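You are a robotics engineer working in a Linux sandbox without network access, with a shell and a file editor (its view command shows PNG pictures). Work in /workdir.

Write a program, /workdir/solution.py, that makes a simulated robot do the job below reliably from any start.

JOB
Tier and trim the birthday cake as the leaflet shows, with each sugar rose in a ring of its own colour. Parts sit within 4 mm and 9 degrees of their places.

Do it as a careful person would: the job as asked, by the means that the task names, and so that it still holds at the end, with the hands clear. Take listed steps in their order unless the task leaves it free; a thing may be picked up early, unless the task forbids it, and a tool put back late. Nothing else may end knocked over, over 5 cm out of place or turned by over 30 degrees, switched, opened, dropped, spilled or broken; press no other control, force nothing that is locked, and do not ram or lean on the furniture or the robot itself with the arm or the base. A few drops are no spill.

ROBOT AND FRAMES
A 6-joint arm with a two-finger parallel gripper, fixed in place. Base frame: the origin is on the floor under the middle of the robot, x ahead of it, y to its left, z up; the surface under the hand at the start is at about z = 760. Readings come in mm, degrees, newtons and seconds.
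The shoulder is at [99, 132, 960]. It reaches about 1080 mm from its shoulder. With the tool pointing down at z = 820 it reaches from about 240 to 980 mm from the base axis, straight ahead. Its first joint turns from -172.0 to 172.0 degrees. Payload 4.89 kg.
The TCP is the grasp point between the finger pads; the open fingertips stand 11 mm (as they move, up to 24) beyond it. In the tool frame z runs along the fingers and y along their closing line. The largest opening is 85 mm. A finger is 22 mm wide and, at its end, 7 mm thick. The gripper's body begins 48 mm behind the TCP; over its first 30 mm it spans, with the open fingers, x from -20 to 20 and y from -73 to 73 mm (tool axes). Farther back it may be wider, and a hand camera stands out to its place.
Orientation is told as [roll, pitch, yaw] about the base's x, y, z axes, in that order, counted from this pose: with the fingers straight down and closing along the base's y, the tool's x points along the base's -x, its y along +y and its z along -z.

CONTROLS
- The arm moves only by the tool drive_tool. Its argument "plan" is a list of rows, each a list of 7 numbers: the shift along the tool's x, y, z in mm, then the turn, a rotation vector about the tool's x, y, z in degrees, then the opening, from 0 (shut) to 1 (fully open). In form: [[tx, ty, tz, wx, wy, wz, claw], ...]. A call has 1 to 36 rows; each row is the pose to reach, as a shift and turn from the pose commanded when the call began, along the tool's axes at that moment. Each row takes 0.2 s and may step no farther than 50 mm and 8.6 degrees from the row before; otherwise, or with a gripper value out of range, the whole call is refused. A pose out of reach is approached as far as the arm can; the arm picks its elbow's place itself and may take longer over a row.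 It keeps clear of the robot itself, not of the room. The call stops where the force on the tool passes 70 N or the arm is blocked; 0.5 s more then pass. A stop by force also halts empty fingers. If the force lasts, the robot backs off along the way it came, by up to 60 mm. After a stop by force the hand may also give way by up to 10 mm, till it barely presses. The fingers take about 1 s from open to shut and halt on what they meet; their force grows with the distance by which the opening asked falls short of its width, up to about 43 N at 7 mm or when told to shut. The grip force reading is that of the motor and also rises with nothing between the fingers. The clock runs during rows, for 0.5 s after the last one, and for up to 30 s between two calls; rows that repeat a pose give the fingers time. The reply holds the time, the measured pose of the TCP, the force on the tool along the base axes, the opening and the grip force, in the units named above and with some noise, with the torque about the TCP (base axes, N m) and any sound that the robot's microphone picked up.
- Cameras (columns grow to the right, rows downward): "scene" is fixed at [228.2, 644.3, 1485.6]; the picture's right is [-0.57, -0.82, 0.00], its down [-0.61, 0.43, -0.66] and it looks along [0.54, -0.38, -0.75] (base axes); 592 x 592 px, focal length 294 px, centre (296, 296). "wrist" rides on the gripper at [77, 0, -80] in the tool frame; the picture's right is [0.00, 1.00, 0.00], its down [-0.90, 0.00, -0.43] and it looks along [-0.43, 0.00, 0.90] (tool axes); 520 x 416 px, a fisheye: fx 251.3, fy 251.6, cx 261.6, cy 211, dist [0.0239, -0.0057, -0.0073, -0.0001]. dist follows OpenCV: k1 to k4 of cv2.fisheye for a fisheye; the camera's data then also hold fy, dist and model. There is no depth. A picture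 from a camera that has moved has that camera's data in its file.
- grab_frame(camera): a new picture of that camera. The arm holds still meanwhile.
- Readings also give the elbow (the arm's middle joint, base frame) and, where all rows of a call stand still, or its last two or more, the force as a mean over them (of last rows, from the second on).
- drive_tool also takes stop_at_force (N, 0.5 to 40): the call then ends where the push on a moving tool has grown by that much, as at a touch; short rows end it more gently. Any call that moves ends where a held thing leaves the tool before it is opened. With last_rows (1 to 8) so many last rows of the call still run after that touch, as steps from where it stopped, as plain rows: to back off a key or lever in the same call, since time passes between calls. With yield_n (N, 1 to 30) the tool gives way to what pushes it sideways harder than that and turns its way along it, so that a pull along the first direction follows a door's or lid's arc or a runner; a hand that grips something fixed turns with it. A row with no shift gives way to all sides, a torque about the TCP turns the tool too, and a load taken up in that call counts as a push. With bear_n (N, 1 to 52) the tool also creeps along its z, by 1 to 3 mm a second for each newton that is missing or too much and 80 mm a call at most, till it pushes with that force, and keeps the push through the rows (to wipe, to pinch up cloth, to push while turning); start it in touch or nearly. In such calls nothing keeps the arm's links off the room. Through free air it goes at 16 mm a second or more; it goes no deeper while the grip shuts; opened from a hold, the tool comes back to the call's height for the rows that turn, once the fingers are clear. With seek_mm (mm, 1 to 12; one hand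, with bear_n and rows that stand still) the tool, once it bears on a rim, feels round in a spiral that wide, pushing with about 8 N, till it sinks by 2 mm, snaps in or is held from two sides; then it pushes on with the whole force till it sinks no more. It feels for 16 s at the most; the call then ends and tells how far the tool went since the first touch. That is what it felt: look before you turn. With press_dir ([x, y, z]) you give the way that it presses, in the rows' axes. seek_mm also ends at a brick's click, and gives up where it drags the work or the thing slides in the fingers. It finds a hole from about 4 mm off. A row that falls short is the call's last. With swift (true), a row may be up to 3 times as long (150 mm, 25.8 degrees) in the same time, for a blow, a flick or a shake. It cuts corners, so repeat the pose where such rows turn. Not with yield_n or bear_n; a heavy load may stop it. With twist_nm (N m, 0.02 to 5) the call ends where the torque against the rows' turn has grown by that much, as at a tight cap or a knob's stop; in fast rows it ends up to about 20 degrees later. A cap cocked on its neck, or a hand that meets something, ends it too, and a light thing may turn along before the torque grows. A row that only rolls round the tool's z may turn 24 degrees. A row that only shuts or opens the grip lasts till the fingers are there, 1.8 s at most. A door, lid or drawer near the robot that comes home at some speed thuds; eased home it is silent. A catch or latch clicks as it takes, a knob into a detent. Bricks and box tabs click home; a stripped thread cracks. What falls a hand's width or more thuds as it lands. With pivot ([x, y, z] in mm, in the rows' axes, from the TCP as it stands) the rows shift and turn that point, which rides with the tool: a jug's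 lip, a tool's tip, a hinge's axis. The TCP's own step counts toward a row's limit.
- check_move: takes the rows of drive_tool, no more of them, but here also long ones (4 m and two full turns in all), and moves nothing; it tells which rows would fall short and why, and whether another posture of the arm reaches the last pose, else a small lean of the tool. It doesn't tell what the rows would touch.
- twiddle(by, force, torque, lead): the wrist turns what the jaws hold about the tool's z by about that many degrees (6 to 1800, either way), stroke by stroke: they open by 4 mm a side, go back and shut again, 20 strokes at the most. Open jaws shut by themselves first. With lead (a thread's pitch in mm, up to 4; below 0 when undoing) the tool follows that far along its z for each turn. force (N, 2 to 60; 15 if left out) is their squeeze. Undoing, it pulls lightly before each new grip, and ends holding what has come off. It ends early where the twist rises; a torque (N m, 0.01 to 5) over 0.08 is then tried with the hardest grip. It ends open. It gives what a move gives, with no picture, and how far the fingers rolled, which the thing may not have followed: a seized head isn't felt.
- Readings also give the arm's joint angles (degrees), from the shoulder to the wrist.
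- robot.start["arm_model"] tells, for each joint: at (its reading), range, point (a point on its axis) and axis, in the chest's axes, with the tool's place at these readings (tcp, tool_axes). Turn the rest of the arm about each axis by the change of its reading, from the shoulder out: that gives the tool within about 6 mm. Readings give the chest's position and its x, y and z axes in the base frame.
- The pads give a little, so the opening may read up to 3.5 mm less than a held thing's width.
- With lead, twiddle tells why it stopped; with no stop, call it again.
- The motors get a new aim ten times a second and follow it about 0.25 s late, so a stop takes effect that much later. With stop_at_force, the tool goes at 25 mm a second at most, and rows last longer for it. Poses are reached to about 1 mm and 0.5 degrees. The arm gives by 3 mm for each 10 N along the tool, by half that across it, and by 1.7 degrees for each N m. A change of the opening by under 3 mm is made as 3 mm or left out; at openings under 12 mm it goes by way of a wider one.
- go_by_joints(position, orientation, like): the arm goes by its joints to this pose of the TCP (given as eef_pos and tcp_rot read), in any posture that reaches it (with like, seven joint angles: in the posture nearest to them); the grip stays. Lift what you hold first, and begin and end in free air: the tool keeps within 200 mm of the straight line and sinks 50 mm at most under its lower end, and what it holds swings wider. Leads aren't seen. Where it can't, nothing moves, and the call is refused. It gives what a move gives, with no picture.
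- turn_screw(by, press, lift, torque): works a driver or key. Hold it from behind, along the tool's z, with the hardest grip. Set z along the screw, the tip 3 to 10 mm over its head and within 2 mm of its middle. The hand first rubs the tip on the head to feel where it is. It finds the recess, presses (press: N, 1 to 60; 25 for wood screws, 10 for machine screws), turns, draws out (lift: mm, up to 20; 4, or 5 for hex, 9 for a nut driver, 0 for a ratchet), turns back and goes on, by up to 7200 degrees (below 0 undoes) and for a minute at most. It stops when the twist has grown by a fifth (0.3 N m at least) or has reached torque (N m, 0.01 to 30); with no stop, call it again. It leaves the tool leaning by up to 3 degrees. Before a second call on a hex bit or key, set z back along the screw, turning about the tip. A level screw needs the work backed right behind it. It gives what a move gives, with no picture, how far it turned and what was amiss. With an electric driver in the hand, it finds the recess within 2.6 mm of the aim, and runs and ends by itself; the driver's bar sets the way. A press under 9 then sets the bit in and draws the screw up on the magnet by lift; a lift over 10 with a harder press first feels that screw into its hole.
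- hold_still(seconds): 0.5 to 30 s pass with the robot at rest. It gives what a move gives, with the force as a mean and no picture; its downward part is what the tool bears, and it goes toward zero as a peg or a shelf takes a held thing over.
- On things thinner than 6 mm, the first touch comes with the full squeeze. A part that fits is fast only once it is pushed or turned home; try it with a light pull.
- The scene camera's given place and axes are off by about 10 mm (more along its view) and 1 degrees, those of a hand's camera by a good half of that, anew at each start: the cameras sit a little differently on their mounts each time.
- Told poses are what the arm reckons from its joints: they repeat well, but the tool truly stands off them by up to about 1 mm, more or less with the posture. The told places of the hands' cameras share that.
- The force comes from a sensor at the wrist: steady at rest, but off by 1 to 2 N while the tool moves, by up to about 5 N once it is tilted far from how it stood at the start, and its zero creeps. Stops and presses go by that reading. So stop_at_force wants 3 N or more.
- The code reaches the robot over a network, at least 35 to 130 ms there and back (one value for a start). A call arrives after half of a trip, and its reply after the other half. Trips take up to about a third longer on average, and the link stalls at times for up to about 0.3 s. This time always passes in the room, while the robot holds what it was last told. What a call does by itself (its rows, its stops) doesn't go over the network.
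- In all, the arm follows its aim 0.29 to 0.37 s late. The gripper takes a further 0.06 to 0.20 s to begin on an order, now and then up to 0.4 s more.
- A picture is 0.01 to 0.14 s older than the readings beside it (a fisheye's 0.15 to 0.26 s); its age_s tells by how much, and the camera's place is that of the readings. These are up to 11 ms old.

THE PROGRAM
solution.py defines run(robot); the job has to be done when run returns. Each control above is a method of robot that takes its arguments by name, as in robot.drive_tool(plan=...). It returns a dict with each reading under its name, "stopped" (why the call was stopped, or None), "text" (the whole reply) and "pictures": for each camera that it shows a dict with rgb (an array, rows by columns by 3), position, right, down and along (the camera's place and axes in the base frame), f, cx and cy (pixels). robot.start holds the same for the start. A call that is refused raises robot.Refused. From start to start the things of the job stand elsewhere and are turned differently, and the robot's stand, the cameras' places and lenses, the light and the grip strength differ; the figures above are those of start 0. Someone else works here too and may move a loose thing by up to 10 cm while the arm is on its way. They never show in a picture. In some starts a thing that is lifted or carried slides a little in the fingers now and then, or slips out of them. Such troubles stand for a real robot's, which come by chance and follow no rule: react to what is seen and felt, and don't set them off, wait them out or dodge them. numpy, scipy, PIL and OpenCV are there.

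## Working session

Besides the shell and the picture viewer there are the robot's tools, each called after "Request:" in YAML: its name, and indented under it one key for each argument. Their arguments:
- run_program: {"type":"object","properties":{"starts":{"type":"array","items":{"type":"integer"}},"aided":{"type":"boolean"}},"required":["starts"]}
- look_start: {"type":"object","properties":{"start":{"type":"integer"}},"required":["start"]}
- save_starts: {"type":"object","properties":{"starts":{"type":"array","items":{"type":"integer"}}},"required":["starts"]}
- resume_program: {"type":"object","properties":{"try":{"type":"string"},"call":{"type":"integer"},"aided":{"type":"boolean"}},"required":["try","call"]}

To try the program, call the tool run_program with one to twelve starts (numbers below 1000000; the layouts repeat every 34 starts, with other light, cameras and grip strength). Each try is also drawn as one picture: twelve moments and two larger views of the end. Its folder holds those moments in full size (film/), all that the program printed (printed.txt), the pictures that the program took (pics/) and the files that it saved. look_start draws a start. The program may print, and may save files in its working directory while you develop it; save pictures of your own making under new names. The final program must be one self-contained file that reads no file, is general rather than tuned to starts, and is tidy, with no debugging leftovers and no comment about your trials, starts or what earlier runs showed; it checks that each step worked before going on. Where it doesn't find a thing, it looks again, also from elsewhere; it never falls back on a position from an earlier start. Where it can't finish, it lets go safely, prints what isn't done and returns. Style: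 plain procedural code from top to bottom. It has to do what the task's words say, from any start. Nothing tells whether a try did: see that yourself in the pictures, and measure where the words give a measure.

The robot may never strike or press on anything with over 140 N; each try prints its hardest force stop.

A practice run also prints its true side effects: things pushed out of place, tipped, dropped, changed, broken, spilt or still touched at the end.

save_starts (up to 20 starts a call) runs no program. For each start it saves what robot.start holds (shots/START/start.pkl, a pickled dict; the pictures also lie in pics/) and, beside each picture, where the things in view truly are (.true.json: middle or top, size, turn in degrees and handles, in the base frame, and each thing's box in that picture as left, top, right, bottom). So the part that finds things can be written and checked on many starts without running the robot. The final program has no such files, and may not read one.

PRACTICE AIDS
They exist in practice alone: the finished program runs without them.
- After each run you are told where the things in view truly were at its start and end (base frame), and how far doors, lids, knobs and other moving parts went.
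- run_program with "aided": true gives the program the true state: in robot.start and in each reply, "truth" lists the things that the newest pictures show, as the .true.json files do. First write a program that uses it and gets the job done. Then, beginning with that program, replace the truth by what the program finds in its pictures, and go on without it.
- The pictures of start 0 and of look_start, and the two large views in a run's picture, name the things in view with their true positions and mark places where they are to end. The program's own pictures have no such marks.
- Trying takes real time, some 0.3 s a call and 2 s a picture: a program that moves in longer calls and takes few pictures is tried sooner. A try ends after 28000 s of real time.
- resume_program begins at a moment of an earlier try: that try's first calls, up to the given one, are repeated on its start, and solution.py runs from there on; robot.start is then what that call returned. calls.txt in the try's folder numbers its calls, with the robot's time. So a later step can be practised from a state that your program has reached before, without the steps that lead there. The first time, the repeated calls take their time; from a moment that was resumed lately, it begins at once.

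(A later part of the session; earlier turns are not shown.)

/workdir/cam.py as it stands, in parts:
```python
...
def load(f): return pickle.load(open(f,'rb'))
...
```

View /workdir/v/a.png

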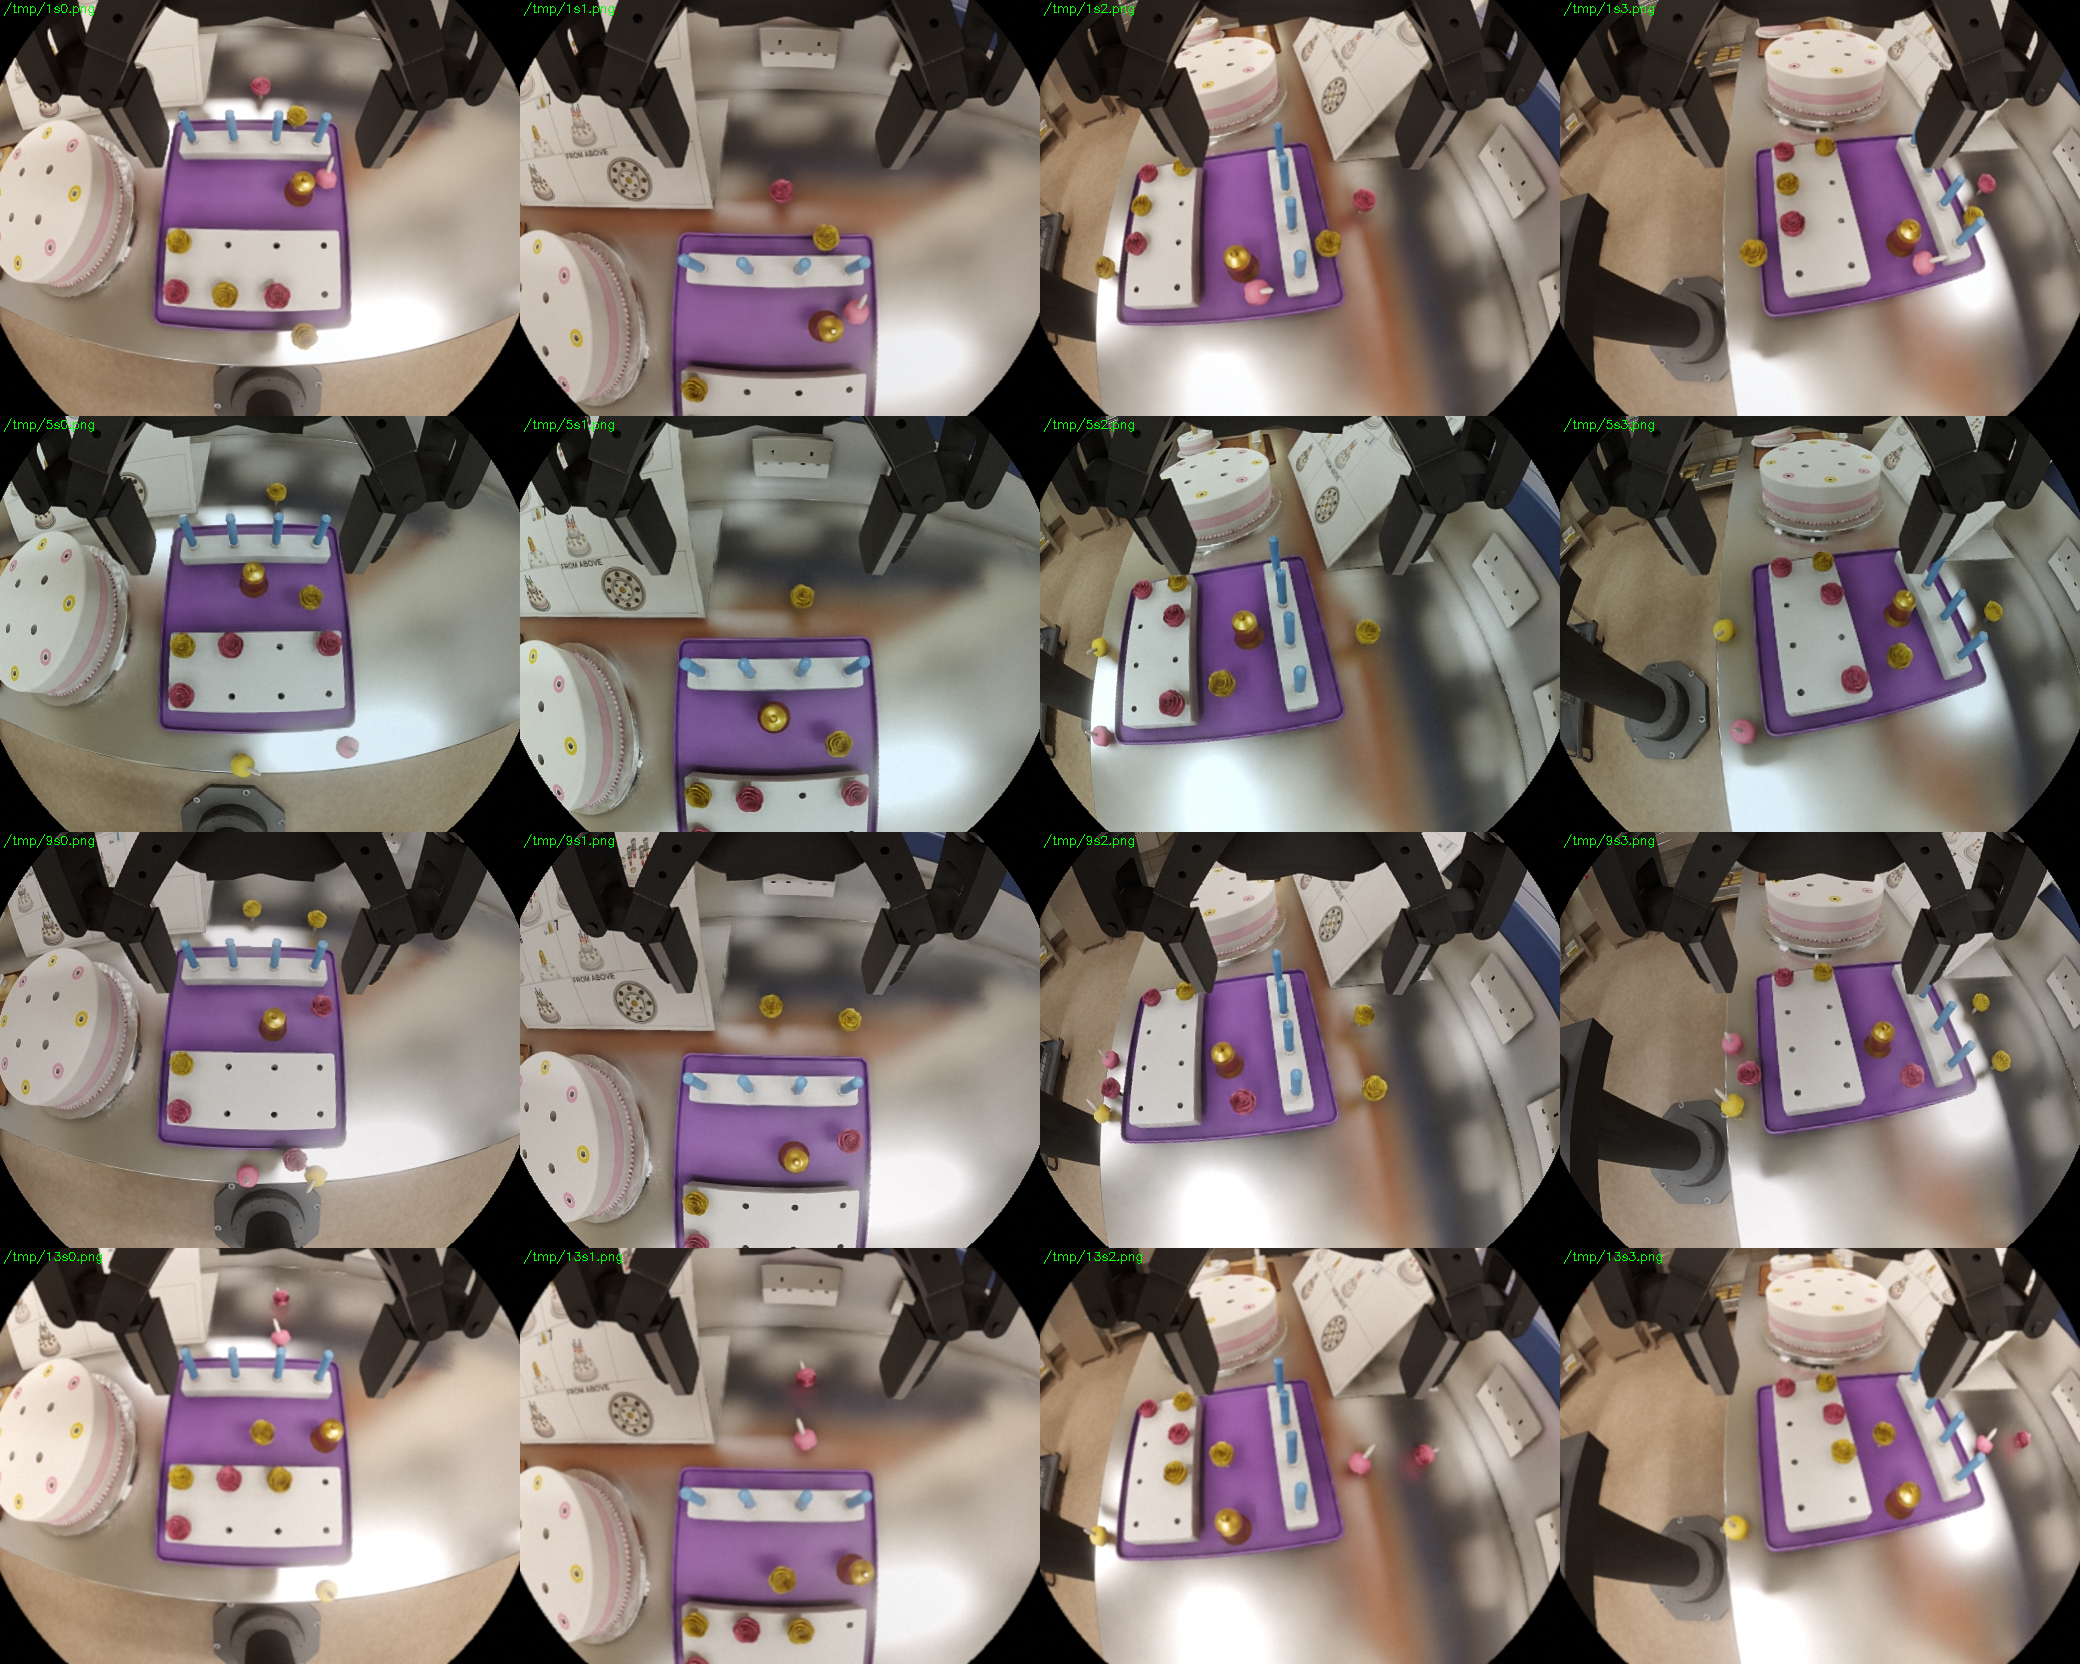

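```bash
cd /workdir && ls && cat src/a_head.py src/b_geom.py src/c_move.py src/d_cam.py
```

```text
cal0.npy
cal4.npy
cal7.npy
cam.py
dev.py
e1.py
e2.py
e3.py
e4.py
lib0.py
meas.py
pics
runs
sheet.py
shots
solution.py
src
start0
t1.py
t2.py
t3.py
t4.py
t5.py
t6.py
tab.py
up.py
v
"""Tier and trim the birthday cake in the leaflet's order: pink roses, yellow roses,
pillars, top tier, bell, candles.

Lengths are in mm, angles in degrees. A hand pose is [x, y, z, yaw, tilt]: the fingers
always close along a level line, yaw is the way the hand camera faces, and a positive
tilt points the fingers that way, which brings the camera low.
"""
import cv2
import numpy as np
from scipy import ndimage
from scipy.optimize import least_squares
from scipy.spatial.transform import Rotation

cv2.setNumThreads(1)

UP = np.array([0.0, 0.0, 1.0])
FULL_OPEN = 85.0
CAMERA_AT = np.array([77.0, 0.0, -80.0])
CAMERA_LEAN = 25.5

# The arm: link lengths and the joint ranges that are used.
UPPER_ARM, FOREARM, WRIST_SIDE, WRIST_LINK, HAND_LENGTH = 425.0, 392.0, 134.0, 100.0, 242.0
JOINT_LOW = np.array([-160.0, -85.0, 14.0, -55.0, 24.0, -168.0])
JOINT_HIGH = np.array([160.0, 105.0, 158.0, 215.0, 156.0, 168.0])

# The two tiers.
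CAKE_HEIGHT, CAKE_RADIUS, ROSE_CIRCLE, PILLAR_CIRCLE = 87.0, 110.0, 90.0, 46.0
TIER_HEIGHT, TIER_RADIUS, TIER_PEG, CANDLE_CIRCLE, DOWEL_HEIGHT = 66.0, 55.0, 11.0, 40.0, 30.0
PILLAR_HEIGHT = 56.0

# What is known of the robot and the bench; filled in as the job goes on.
now = {}
world = {}


class Trouble(Exception):
    """A step did not work; the message says why."""


# ---------------------------------------------------------------- geometry

def unit(v):
    v = np.asarray(v, float)
    return v / np.maximum(np.linalg.norm(v, axis=-1, keepdims=True), 1e-9)


def heading(angle):
    """Level unit vectors at these angles from the base's x."""
    a = np.radians(angle)
    return np.stack([np.cos(a), np.sin(a), np.zeros_like(a)], -1)


def bearing(v):
    return np.degrees(np.arctan2(v[..., 1], v[..., 0]))


def wrap(angle, period=360.0):
    return (angle + period / 2) % period - period / 2


def angle_between(a, b):
    return np.degrees(np.arccos(np.clip(np.sum(unit(a) * unit(b), -1), -1, 1)))


def turn_z(angle):
    return Rotation.from_euler("z", angle, degrees=True).as_matrix()


def across(axis):
    """Two unit vectors at right angles to the axis and to each other."""
    u = unit(np.cross(axis, UP if abs(axis[2]) < 0.9 else [1.0, 0.0, 0.0]))
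    return u, np.cross(axis, u)


def hand_axes(pose):
    """The tool's x, y and z as columns, for one pose or for many."""
    pose = np.asarray(pose, float)
    ahead, tilt = heading(pose[..., 3]), np.radians(pose[..., 4:5])
    x = -np.cos(tilt) * ahead - np.sin(tilt) * UP
    z = np.sin(tilt) * ahead - np.cos(tilt) * UP
    return np.stack([x, np.cross(z, x), z], -1)


def grid(*values):
    """Every combination of the values, one to a row."""
    return np.stack(np.meshgrid(*values, indexing="ij"), -1).reshape(-1, len(values)).astype(float)


# ---------------------------------------------------------------- the robot's body

def arm_posture(poses):
    """For many poses: whether the arm reaches them, and points along its wrist and forearm."""
    axes = hand_axes(poses)
    z = axes[..., 2]
    wrist = poses[:, :3] - HAND_LENGTH * z
    rel = wrist - now["shoulder"]
    flat = np.maximum(np.hypot(rel[:, 0], rel[:, 1]), WRIST_SIDE + 1)
    q1 = bearing(rel) - np.degrees(np.arcsin(WRIST_SIDE / flat))
    out, side = heading(q1), heading(q1 + 90)
    lean = np.arctan2(-np.sum(z * out, 1), -z[:, 2])
    link = np.cos(lean)[:, None] * out - np.sin(lean)[:, None] * UP
    knuckle = wrist - WRIST_LINK * link
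    r, h = np.sum((knuckle - now["shoulder"]) * out, 1), knuckle[:, 2] - now["shoulder"][2]
    bend = np.arccos(np.clip((r * r + h * h - UPPER_ARM ** 2 - FOREARM ** 2) / (2 * UPPER_ARM * FOREARM), -1, 1))
    q2 = np.arctan2(r, h) - np.arctan2(FOREARM * np.sin(bend), UPPER_ARM + FOREARM * np.cos(bend))
    roll = np.degrees(np.arctan2(np.sum(link * axes[..., 1], 1), -np.sum(link * axes[..., 0], 1)))
    roll = q1 - poses[:, 3] + wrap(roll - (q1 - poses[:, 3]))
    joints = np.column_stack([q1, np.degrees(q2), np.degrees(bend), np.degrees(q2 + bend - lean),
                              angle_between(z, side), roll])
    reached = np.all((joints > JOINT_LOW) & (joints < JOINT_HIGH), 1)
    elbow = now["shoulder"] + UPPER_ARM * (np.sin(q2)[:, None] * out + np.cos(q2)[:, None] * UP)
    end = knuckle - (WRIST_SIDE - 7) * side
    points = [wrist, wrist - 25 * z, knuckle, knuckle - 20 * link, (knuckle + end) / 2, end,
              0.8 * end + 0.2 * elbow, 0.6 * end + 0.4 * elbow]
    return reached, np.stack(points, 1)


def finger_reach(opening):
    """How far the fingertips stand beyond the TCP; they swing on a 57 mm link."""
    return np.sqrt(57.0 ** 2 - (opening / 2 - 6) ** 2) - 33.0


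def finger_balls(opening):
    """Both fingers as balls [x, y, z, radius] in the tool frame."""
    y, tip = opening / 2, finger_reach(opening)
    balls = [[x, y + 3.5, tip - back, 3.5] for x in (-7.5, -2.5, 2.5, 7.5) for back in (3.5, 9.5)]
    balls += [[x, y + 3.5, tip - back, 3.8] for x in (-7.5, 7.5) for back in (16, 23, 30)]
    balls += [[x, y + out, tip - 0.5, 0.5] for x in (-10.5, 10.5) for out in (0.5, 6.5)]
    balls += [[0, y + 6, tip - back, 6.5] for back in (14, 24)]
    balls += [[x, y + 8, tip - 42, 8.5] for x in (-11, 0, 11)]
    balls += [[x, y + 25, tip - 48, 9] for x in (-6, 6)]
    balls += [[x, y / 2 + 10, tip / 2 - 48, 10] for x in (-10, 10)]
    balls += [[x, y / 2 + 39, tip / 2 - 52, 12] for x in (-7, 7)]
    balls = np.array(balls)
    return np.vstack([balls, balls * [1, -1, 1, 1]])


def hand_balls(opening):
    """Fingers, gripper body and camera as balls in the tool frame."""
    body = [[0, y, -68, 20] for y in (-53, -27, 0, 27, 53)]
    body += [[0, 0, z, 41] for z in (-103, -130, -160, -195)]
    body += [[82, 0, -91, 27], [55, 0, -108, 16]]
    return np.vstack([finger_balls(opening), body])


# ---------------------------------------------------------------- clearance

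def box(centre, half, axes):
    return "box", np.array(centre, float), np.array(half, float), axes


def rod(start, end, radius):
    return "rod", np.array(start, float), np.array(end, float), radius


def drum(top, radius, height):
    return "drum", np.array(top, float), radius, height


def distance_to(solid, points):
    """Signed distance from the points to a box, a rod with round ends or an upright drum."""
    kind, origin, a, b = solid
    rel = points - origin
    if kind == "rod":
        line = a - origin
        share = np.clip(rel @ line / max(line @ line, 1e-6), 0, 1)
        return np.linalg.norm(rel - share[..., None] * line, axis=-1) - b
    if kind == "box":
        over = np.abs(rel @ b) - a
    else:
        over = np.stack([np.hypot(rel[..., 0], rel[..., 1]) - a, np.abs(rel[..., 2] + b / 2) - b / 2], -1)
    return np.linalg.norm(np.maximum(over, 0), axis=-1) + np.minimum(over.max(-1), 0)


def gap(poses, balls, solids, limit=40.0):
    """The least distance, up to limit, between balls that ride on the tool and the solids."""
    points = poses[:, None, :3] + balls[:, :3] @ hand_axes(poses).transpose(0, 2, 1)
    return ball_gap(points, balls[:, 3], solids, limit)


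def ball_gap(points, radii, solids, limit):
    least = np.full(len(points), limit)
    middle = points.mean(0)
    spread = np.linalg.norm(points - middle, axis=-1).max(0) + radii + limit
    for solid in solids:
        near = distance_to(solid, middle) < spread
        if near.any():
            least = np.minimum(least, (distance_to(solid, points[:, near]) - radii[near]).min(1))
    return least


def clearance(poses, opening, solids, load=None, limit=40.0):
    """The room left at each pose; very negative where the arm does not reach.

    The bulky parts, whose shape is known less well than the fingers', count as 6 mm thicker.
    """
    poses = np.atleast_2d(np.asarray(poses, float))
    reached, arm = arm_posture(poses)
    room = np.full(len(poses), -1000.0)
    if reached.any():
        balls = hand_balls(opening)
        balls[balls[:, 3] > 15, 3] += 6
        if load is not None:
            balls = np.vstack([balls, load])
        room[reached] = np.minimum(gap(poses[reached], balls, solids, limit),
                                   ball_gap(arm[reached], np.full(arm.shape[1], 62.0), solids, limit))
    return room


# ---------------------------------------------------------------- moving

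def note_reply(reply, target=None):
    """Keep the readings, and the best guess of the pose that is now commanded."""
    position = np.array(reply["eef_pos"], float)
    axes = Rotation.from_euler("xyz", reply["tcp_rot"], degrees=True).as_matrix() @ np.diag([-1.0, 1.0, -1.0])
    yaw = bearing(axes[:, 1]) - 90
    near_yaw = reply["joint angles"][0] - reply["joint angles"][-1]
    tilt = np.degrees(np.arctan2(-axes[2, 0], -axes[2, 2]))
    now.update(reply=reply, position=position, axes=axes, width=reply["grip_width"],
               force=np.array(reply.get("mean force", reply["ft_force"]), float),
               pose=np.array([*position, near_yaw + wrap(yaw - near_yaw), tilt]),
               aim=(position, axes))
    if target is not None and np.linalg.norm(target[:3] - position) < 1.5:
        half = Rotation.from_matrix(axes.T @ hand_axes(target)).as_rotvec() / 2
        now["aim"] = (position + target[:3]) / 2, axes @ Rotation.from_rotvec(half).as_matrix()


def steps_along(start, end, step, turn=8.0):
    """Poses from start to end, no more than step mm and turn degrees apart, eased at both ends."""
    change = end - start
    rows = max(np.linalg.norm(change[:3]) / step, np.hypot(change[3], change[4]) / turn)
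    count = int(np.ceil(rows))
    weights = np.ones(max(count, 1)) if count < 3 else np.array([0.4] + [1.0] * count + [0.4])
    return start + np.cumsum(weights)[:, None] / weights.sum() * change


def send(poses, **options):
    """Drive through the poses, in as many calls as it takes. False if a call was stopped."""
    poses = list(poses)
    while poses:
        count = min(len(poses), 36)
        while count > 1 and max(np.hypot(*(p[3:] - now["pose"][3:])) for p in poses[:count]) > 160:
            count -= 1
        part, poses = np.array(poses[:count]), poses[count:]
        position, axes = now["aim"]
        shifts = (part[:, :3] - position) @ axes
        turns = Rotation.from_matrix(axes.T @ hand_axes(part)).as_rotvec(degrees=True)
        plan = np.column_stack([shifts, turns, np.full(count, now["opening"] / FULL_OPEN)])
        reply = now["robot"].drive_tool(plan=plan.tolist(), **options)
        short = np.linalg.norm(part[-1, :3] - position) < 80
        note_reply(reply, part[-1] if short and not reply["stopped"] else None)
        if reply["stopped"] or np.linalg.norm(part[-1, :3] - now["position"]) > 12:
            return False
    return True


def move(*waypoints, step=45.0, settle=2, **options):
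    """Go through the waypoints in straight lines. False if the move was stopped."""
    poses, last = [], now["pose"]
    for waypoint in waypoints:
        waypoint = np.array(waypoint, float)
        poses += list(steps_along(last, waypoint, step, 7.6))
        last = waypoint
    return send(poses + [last] * settle, **options)


def set_fingers(opening):
    """Open or shut the fingers where the hand stands."""
    now["opening"] = float(np.clip(opening, 0, FULL_OPEN))
    aim = now["aim"]
    note_reply(now["robot"].drive_tool(plan=[[0, 0, 0, 0, 0, 0, now["opening"] / FULL_OPEN]] * 3))
    now["aim"] = aim


def raised(pose, by):
    return np.array(pose, float) + [0, 0, by, 0, 0]


# ---------------------------------------------------------------- the hand camera

def take_picture():
    """A picture of the hand camera, with the hand's place beside it."""
    picture = dict(now["robot"].grab_frame(camera="wrist")["pictures"]["wrist"])
    left, _, right = np.linalg.svd(np.column_stack([picture["right"], picture["down"], picture["along"]]))
    picture.update(told_axes=left @ right, hand=(now["position"], now["axes"]), width=now["width"])
    return picture


def camera_pose(picture, mount=None):
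    """The camera's true place and axes: the told ones, corrected by the error of its mount."""
    mount = now["mount"] if mount is None else mount
    told = picture["told_axes"]
    return picture["position"] + told @ mount[:3], told @ cv2.Rodrigues(np.radians(mount[3:]))[0]


def lens_factor(picture, angle):
    k, square = picture["dist"], angle * angle
    return 1 + square * (k[0] + square * (k[1] + square * (k[2] + square * k[3])))


def project(picture, points, mount=None):
    origin, axes = camera_pose(picture, mount)
    local = (points - origin) @ axes
    flat = np.maximum(np.hypot(local[..., 0], local[..., 1]), 1e-9)
    angle = np.minimum(np.arctan2(flat, local[..., 2]), 1.6)
    scale = angle * lens_factor(picture, angle) / flat
    return np.stack([picture["cx"] + picture["f"] * scale * local[..., 0],
                     picture["cy"] + picture["fy"] * scale * local[..., 1]], -1)


def sample(image, pixels):
    """The image's values at these pixel positions; zero outside it."""
    flat = pixels.reshape(-1, 2).astype(np.float32)
    padded = np.zeros((-(-len(flat) // 256) * 256, 2), np.float32)
    padded[:len(flat)] = flat
    values = cv2.remap(image, padded.reshape(-1, 256, 2), None, cv2.INTER_LINEAR)
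    return values.reshape(len(padded), -1)[:len(flat)].reshape(pixels.shape[:-1] + image.shape[2:])


def free_view(picture):
    """1 where the picture shows the bench, 0 where it shows the gripper or the lens's rim."""
    if "free" not in picture:
        free = np.zeros(picture["rgb"].shape[:2], np.uint8)
        cv2.circle(free, (round(picture["cx"]), round(picture["cy"])), 268, 1, -1)
        free[:3], free[:, :3], free[:, -3:], free[365:] = 0, 0, 0, 0
        balls = finger_balls(picture["width"])
        position, axes = picture["hand"]
        centres = position + balls[:, :3] @ axes.T
        radii = (balls[:, 3] + 1.5) * picture["f"] / np.linalg.norm(centres - camera_pose(picture)[0], axis=1)
        pixels = project(picture, centres)
        for half in np.split(np.column_stack([pixels, radii]), 2):
            rims = half[:, None, :2] + half[:, None, 2:] * heading(np.arange(0, 360, 30))[:, :2]
            for group in (half[:, 2] > 0) & (balls[:len(half), 3] < 8), balls[:len(half), 3] > 8:
                cv2.fillConvexPoly(free, cv2.convexHull(rims[group].reshape(-1, 2).astype(np.int32)), 0)
        free[300:, :150], free[300:, -150:] = 0, 0
        picture["free"] = free.astype(np.float32)
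    return picture["free"]


def view_pose(target, yaw, tilt, distance, slant):
    """The hand pose whose camera sees the target from that far, along a line slant off the vertical."""
    pose = np.array([0.0, 0.0, 0.0, yaw, tilt])
    line = np.sin(np.radians(slant)) * heading(yaw) - np.cos(np.radians(slant)) * UP
    pose[:3] = target - distance * line - hand_axes(pose) @ CAMERA_AT
    return pose
```

```bash
cd /workdir && cat dev.py e4.py cam.py meas.py sheet.py up.py t1.py; ls runs runs/012_start1 shots/0 shots/0/pics
```

```text
import pickle, time
def log(*a):
    with open('log.txt','a') as f: print('%.0f'%now['reply']['t'],*[np.round(x,1).tolist() if isinstance(x,np.ndarray) else round(x,2) if isinstance(x,float) else x for x in a],file=f)
def snap(name):
    r=now['robot'].grab_frame(camera='wrist'); picture=dict(r['pictures']['wrist'])
    left, _, right = np.linalg.svd(np.column_stack([picture["right"], picture["down"], picture["along"]]))
    picture.update(told_axes=left @ right, hand=(now["position"], now["axes"]), width=now["width"], truth=r['truth'],q=now['reply']['joint angles'],pose=now['pose'])
    pickle.dump(picture,open(name+'.pkl','wb')); return picture
def go(p):
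    ok=arm_posture(np.array([p]))[0][0]
    if ok: r=move(p,settle=3); log(p,now['pose'],r,now['reply']['stopped'])
    else: log('unreachable',p)
    return ok
def run(robot):
    now.update(robot=robot,opening=85.,shoulder=np.array([60,0,960.]),mount=np.zeros(6)); note_reply(robot.start)
    go(np.array([560,260,1130,0,-10.])); T=snap('over')['truth']
    C=np.array([t for t in T if t['name'].startswith('bottom')][0]['centre'])+[0,2,44]
    for k,(yaw,tilt,d,s) in enumerate([(0,-15,260,0),(75,-10,190,10),(50,25,200,40),(-50,25,200,40),(-110,-10,190,10),(0,-35,200,-20)]):
        if go(view_pose(C,yaw,tilt,d,s)): snap('k%d'%k)
    if go(view_pose(C+[-60,290,-17],20,-5,230,10)): T=snap('t0')['truth']
    if go(view_pose(C+[100,287,25],30,30,190,50)): snap('p0')
    if go(view_pose(C+[100,287,25],0,25,190,42)): snap('p1')
    go(np.array([*(C+[-30,0,200]),0,0])); things={}
    for k,(o,yaw,tilt,d,s) in enumerate([([-60,-300,-70],0,-10,300,5),([130,-300,-70],0,-5,300,15),([100,-330,-70],80,5,300,25),([-70,-330,-70],80,5,300,25)]):
        if go(view_pose(C+o,yaw,tilt,d,s)):
            for t in snap('s%d'%k)['truth']: things[tuple(t['centre'])]=t
    L=[t for t in things.values() if 'rose' in t['name'] and t['tilt']>10]+[t for t in things.values() if 'rose' in t['name'] and t['tilt']<10 and t['centre'][2]!=789][:1]+[t for t in things.values() if 'bell' in t['name']]
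    pickle.dump(L,open('L.pkl','wb'))
    for i,t in enumerate(L):
        c=np.array(t['centre'])
        for k,(yaw,tilt,d,s) in enumerate([(90,15,215,40),(30,-10,205,0),(-30,15,215,40)] if i%2 else [(-30,15,215,40),(30,-10,205,0),(90,15,215,40)]):
            if go(view_pose(c,yaw,tilt,d,s)): snap('r%d_%d'%(i,k))
import numpy as np, cv2, pickle
from scipy.spatial.transform import Rotation as Rot
from scipy.optimize import least_squares
R0=np.diag([-1.,1.,-1.])
def rot(rpy): return Rot.from_euler('xyz',rpy,degrees=True).as_matrix()@R0
def load(f): return pickle.load(open(f,'rb'))
def pose(pic,cal):
    A=np.column_stack([pic['right'],pic['down'],pic['along']]); u,_,vt=np.linalg.svd(A); A=u@vt
    return np.array(pic['position'])+A@cal[:3], A@Rot.from_rotvec(cal[3:6],degrees=True).as_matrix()
def proj(pic,cal,P):
    c,A=pose(pic,cal); Q=(np.asarray(P,float)-c)@A
    r=np.hypot(Q[...,0],Q[...,1]); t=np.arctan2(r,Q[...,2]); k=pic['dist']; t2=t*t
    d=t*(1+t2*(k[0]+t2*(k[1]+t2*(k[2]+t2*k[3]))))/np.maximum(r,1e-9)
    e=np.zeros(4); e[:len(cal)-6]=cal[6:]
    return np.stack([pic['cx']+e[0]+(pic['f']+e[2])*d*Q[...,0],pic['cy']+e[1]+(pic['fy']+e[2])*d*Q[...,1]],-1)
def rays(pic,cal,uv):
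    c,A=pose(pic,cal); uv=np.asarray(uv,float)
    x=(uv[...,0]-pic['cx'])/pic['f']; y=(uv[...,1]-pic['cy'])/pic['fy']; d=np.maximum(np.hypot(x,y),1e-9); t=d.copy(); k=pic['dist']
    for _ in range(6):
        t2=t*t; t=d/(1+t2*(k[0]+t2*(k[1]+t2*(k[2]+t2*k[3]))))
    return c,np.stack([np.sin(t)*x/d,np.sin(t)*y/d,np.cos(t)],-1)@A.T
def onz(pic,cal,uv,z):
    c,d=rays(pic,cal,uv); return c+d*((z-c[2])/d[...,2])[...,None]
def tri(obs,cal):
    M=np.zeros((3,3)); b=np.zeros(3)
    for pic,uv in obs:
        c,d=rays(pic,cal,uv); N=np.eye(3)-np.outer(d,d); M+=N; b+=N@c
    return np.linalg.solve(M,b)
def patch(pic,cal,o,ex,ey,hx,hy,res):
    a=np.arange(-hx,hx+1e-6,res); b=np.arange(-hy,hy+1e-6,res)
    P=np.array(o,float)+a[None,:,None]*np.array(ex,float)+b[:,None,None]*np.array(ey,float)
    uv=proj(pic,cal,P).astype(np.float32)
    return cv2.remap(pic['rgb'],uv[...,0],uv[...,1],cv2.INTER_CUBIC)
from scipy import ndimage as ndi
def circle(pic,cal,c,r,span,w):
    """edge where w.rgb rises outward"""
    c=np.array(c,float); img=pic['rgb'].astype(np.float32)@np.array(w,np.float32)
    a=np.arange(40)*2*np.pi/40; U=np.stack([np.cos(a),np.sin(a),0*a],1)
    for it in range(3):
        rr=r+np.arange(-span,span+.01,0.1)
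        uv=proj(pic,cal,c+U[:,None]*rr[None,:,None]).astype(np.float32)
        v=cv2.remap(img,uv[...,0],uv[...,1],cv2.INTER_CUBIC)
        g=ndi.gaussian_filter1d(v,4,axis=1,order=1)
        e=rr[g.argmax(1)]; wt=np.ones(40)
        M=np.column_stack([U[:,:2],np.ones(40)])
        for _ in range(5):
            x=np.linalg.lstsq(M*wt[:,None],e*wt,rcond=None)[0]; res=e-M@x; wt=1/np.sqrt(1+(res/0.3)**2)
        c[:2]+=x[:2]; span=min(span,2.0)
    return c,x[2],np.median(abs(res))
from cam import *
def side(pic,cal,o,hx,hy,res=0.1,axis=(0,0,1),step=5):
    o=np.array(o,float); c,_=pose(pic,cal); ax=np.array(axis,float); ax/=np.linalg.norm(ax)
    ex=np.cross(o-c,ax); ex/=np.linalg.norm(ex)
    im=np.ascontiguousarray(patch(pic,cal,o,ex,-ax,hx,hy,res)[:,:,::-1])
    zc=o[2] if axis==(0,0,1) else 0
    for z in range(int(np.ceil((zc-hy)/step))*step,int(zc+hy)+1,step):
        y=int(round((zc+hy-z)/res)); cv2.line(im,(0,y),(12,y),(0,0,0),1); cv2.putText(im,str(z),(13,y+4),0,.4,(255,0,0),1)
        for x in range(-int(hx)//step*step+step,int(hx)+1,step): cv2.circle(im,(int(round((x+hx)/res)),y),1,(0,160,0) if x else (0,0,255),-1)
    return im
def cat(ims,out):
    h=max(i.shape[0] for i in ims)
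    cv2.imwrite(out,np.hstack([np.pad(i,((0,h-i.shape[0]),(0,4),(0,0))) for i in ims]))
import sys, cv2, numpy as np
def sheet(files, out, cols=3, scale=1.0):
    ims=[cv2.imread(f) for f in files]
    ims=[cv2.resize(i,None,fx=scale,fy=scale,interpolation=cv2.INTER_CUBIC if scale>1 else cv2.INTER_AREA) for i in ims]
    h=max(i.shape[0] for i in ims); w=max(i.shape[1] for i in ims)
    rows=(len(ims)+cols-1)//cols
    S=np.zeros((rows*h,cols*w,3),np.uint8)
    for k,(i,f) in enumerate(zip(ims,files)):
        r,c=divmod(k,cols); S[r*h:r*h+i.shape[0],c*w:c*w+i.shape[1]]=i
        cv2.putText(S,f[-32:],(c*w+3,r*h+12),0,0.4,(0,255,0),1)
    cv2.imwrite(out,S)
if __name__=='__main__':
    sheet(sys.argv[4:],sys.argv[1],int(sys.argv[2]),float(sys.argv[3]))
import sys,pickle,cv2,numpy as np
# up.py out scale rot180 files(pkl)
out=sys.argv[1]; sc=float(sys.argv[2]); r=int(sys.argv[3]); ims=[]
for f in sys.argv[4:]:
    i=pickle.load(open(f,'rb'))['rgb'][:,:,::-1] if f.endswith('pkl') else cv2.imread(f)
    if r: i=i[::-1,::-1]
    ims.append(cv2.resize(np.ascontiguousarray(i),None,fx=sc,fy=sc,interpolation=cv2.INTER_CUBIC))
if len(ims)%2 and len(ims)>1: ims.append(ims[0]*0)
cv2.imwrite(out,ims[0] if len(ims)==1 else np.vstack([np.hstack(ims[k:k+2]) for k in range(0,len(ims),2)]))
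from cam import *
np.set_printoptions(precision=2,suppress=True,linewidth=170)
for st in (0,4,7):
    d=f'runs/007_start{st}/'; C=np.load(d+'C.npy')
    cal=np.zeros(6); N=12
    pics=[load(d+f'k{k}.pkl') for k in range(N)]
    ang=np.radians(np.r_[np.arange(8)*45,45+np.arange(4)*90]-1); rad=np.r_[[89]*8,[45]*4]
    P=np.column_stack([C[0]+rad*np.cos(ang),C[1]+rad*np.sin(ang),847+0*rad])
    for rnd in range(3):
        UV=np.zeros((N,12,2)); W=np.zeros((N,12,1))
        for i,p in enumerate(pics):
            for j in range(12):
                c,r,e=circle(p,cal,P[j],10 if j<8 else 6.3,4.5 if rnd==0 else 2.5,[0,0,1] if j<8 and j%2==0 else [-.5,1,.0] if j<8 else [.33,.33,.33])
                UV[i,j]=proj(p,cal,c); W[i,j]=e<0.3 and abs(r-(9.9 if j<8 else 6.3))<.5
        def f(x,n=6): return np.concatenate([((proj(p,x[:n],x[n:].reshape(-1,3))-UV[i])*W[i]).ravel() for i,p in enumerate(pics)])
        s=least_squares(f,np.r_[cal,P.ravel()],loss='soft_l1',f_scale=.5); cal=s.x[:6]; P=s.x[6:].reshape(-1,3)
    print(st,cal,np.std(s.fun),W.sum(),'\n',s.fun.reshape(N,12,2).mean(1).T)
    c=P.mean(0); print(c,C,np.hypot(*(P-c)[:,:2].T)[:8].mean(),np.hypot(*(P-c)[:,:2].T)[8:].mean())
    np.save(f'cal{st}.npy',cal)
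    s=least_squares(lambda x:f(x,9),np.r_[cal,0,0,0,P.ravel()]); print(s.x[:9],np.std(s.fun))
runs:
003_start0
004_start0
005_start0
006_start0
007_start0
007_start4
007_start7
008_start0
009_start11
009_start21
009_start3
009_start7
010_start3
010_start7
011_start0
012_start1
012_start11
012_start13
012_start15
012_start2
012_start5
012_start6
012_start9

runs/012_start1:
L.pkl
calls.txt
film
film.png
k0.pkl
k1.pkl
k2.pkl
k3.pkl
k4.pkl
k5.pkl
log.txt
over.pkl
p0.pkl
p1.pkl
pics
printed.txt
r0_0.pkl
r0_1.pkl
r0_2.pkl
r1_0.pkl
r1_1.pkl
r1_2.pkl
r2_0.pkl
r2_1.pkl
r2_2.pkl
s0.pkl
s1.pkl
s2.pkl
s3.pkl
solution.py
t0.pkl

shots/0:
pics
start.pkl

shots/0/pics:
000_scene.json
000_scene.png
000_scene.true.json
000_wrist.json
000_wrist.png
000_wrist.true.json
```

View /workdir/start0/pics/000_scene.png

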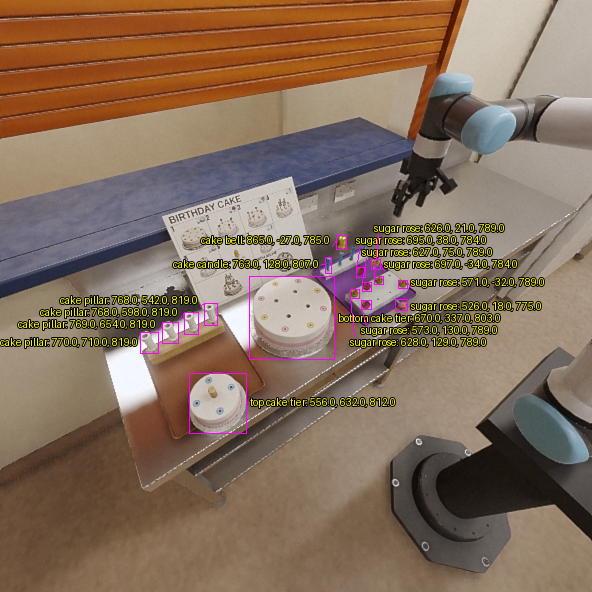

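```bash
cd /workdir && cat > pk.py <<'E'
import sys,pickle,cv2,numpy as np
# pk.py out cols scale files
out=sys.argv[1]; cols=int(sys.argv[2]); sc=float(sys.argv[3]); ims=[]
for f in sys.argv[4:]:
    try: i=pickle.load(open(f,'rb'))['rgb'][:,:,::-1]
    except Exception: i=np.zeros((416,520,3),np.uint8)
    i=cv2.resize(np.ascontiguousarray(i),None,fx=sc,fy=sc,interpolation=cv2.INTER_CUBIC if sc>1 else cv2.INTER_AREA)
    cv2.putText(i,f[-24:-4],(3,12),0,.45,(0,255,0),1); ims.append(i)
while len(ims)%cols: ims.append(ims[0]*0)
cv2.imwrite(out,np.vstack([np.hstack(ims[k:k+cols]) for k in range(0,len(ims),cols)]))
E
d=runs/012_start1; python pk.py v/a.png 3 1.0 $d/over.pkl $d/k0.pkl $d/k2.pkl $d/t0.pkl $d/p0.pkl $d/p1.pkl $d/s0.pkl $d/s1.pkl $d/s2.pkl; cat shots/0/pics/000_scene.true.json | head -c 2500
```

```text
{"time_s": 0.0, "things": [{"name": "bottom cake tier", "centre": [670.0, 337.0, 803.0], "size": [257.0, 259.0, 87.0], "yaw": -91.0, "tilt": 0, "foot_top_z": [760.0, 847.0], "box": [249, 276, 334, 359]}, {"name": "sugar rose", "centre": [573.0, 130.0, 789.0], "size": [28.0, 28.0, 40.0], "yaw": -91.0, "tilt": 0, "foot_top_z": [769.0, 810.0], "box": [361, 300, 371, 309]}, {"name": "sugar rose", "centre": [526.0, 18.0, 775.0], "size": [28.0, 28.0, 40.0], "yaw": 85.0, "tilt": 94, "foot_top_z": [754.0, 795.0], "box": [395, 299, 407, 310]}, {"name": "sugar rose", "centre": [627.0, 75.0, 789.0], "size": [28.0, 28.0, 40.0], "yaw": -91.0, "tilt": 0, "foot_top_z": [769.0, 810.0], "box": [362, 282, 371, 291]}, {"name": "sugar rose", "centre": [695.0, 38.0, 784.0], "size": [28.0, 28.0, 40.0], "yaw": 26.0, "tilt": 0, "foot_top_z": [764.0, 805.0], "box": [356, 267, 365, 277]}, {"name": "sugar rose", "centre": [697.0, -34.0, 784.0], "size": [28.0, 28.0, 40.0], "yaw": -76.0,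 "tilt": 0, "foot_top_z": [764.0, 805.0], "box": [371, 259, 380, 269]}, {"name": "sugar rose", "centre": [571.0, -32.0, 789.0], "size": [28.0, 28.0, 40.0], "yaw": -91.0, "tilt": 0, "foot_top_z": [769.0, 810.0], "box": [398, 280, 407, 288]}, {"name": "sugar rose", "centre": [628.0, 129.0, 789.0], "size": [28.0, 28.0, 40.0], "yaw": -91.0, "tilt": 0, "foot_top_z": [769.0, 810.0], "box": [350, 289, 359, 298]}, {"name": "sugar rose", "centre": [626.0, 21.0, 789.0], "size": [28.0, 28.0, 40.0], "yaw": -91.0, "tilt": 0, "foot_top_z": [769.0, 810.0], "box": [374, 276, 383, 284]}, {"name": "cake pillar", "centre": [770.0, 710.0, 819.0], "size": [24.0, 24.0, 105.0], "yaw": -91.0, "tilt": 0, "foot_top_z": [767.0, 872.0], "box": [140, 332, 158, 353]}, {"name": "cake pillar", "centre": [769.0, 654.0, 819.0], "size": [24.0, 24.0, 105.0], "yaw": -91.0, "tilt": 0, "foot_top_z": [767.0, 872.0], "box": [162, 322, 178, 343]}, {"name": "cake pillar", "centre": [768.0, 598.0, 819.0], "size": [24.0, 24.0, 105.0], "yaw": -91.0, "tilt": 0, "foot_top_z": [767.0, 872.0], "box": [184, 312, 198, 334]}, {"name": "cake pillar", "centre": [768.0, 542.0, 819.0], "size": [24.0, 24.0, 105.0], "yaw": -91.0, "tilt": 0, "foot_top_z": [767.0, 872.0], "box": [204, 303, 217, 325]}, {"name": "top cake tier", "centre": [556.0, 632.0, 812.0], "size": [135.0, 135.0, 96.0], "yaw": 129.0, "tilt": 0, "foot_top_z": [764.0, 860.0], "box": [189, 373, 246, 433]}, {"name": "cake bell", "centre": [865.0, -27.0, 785.0], "size": [38.0, 38.0, 51.0], "yaw": 1
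```

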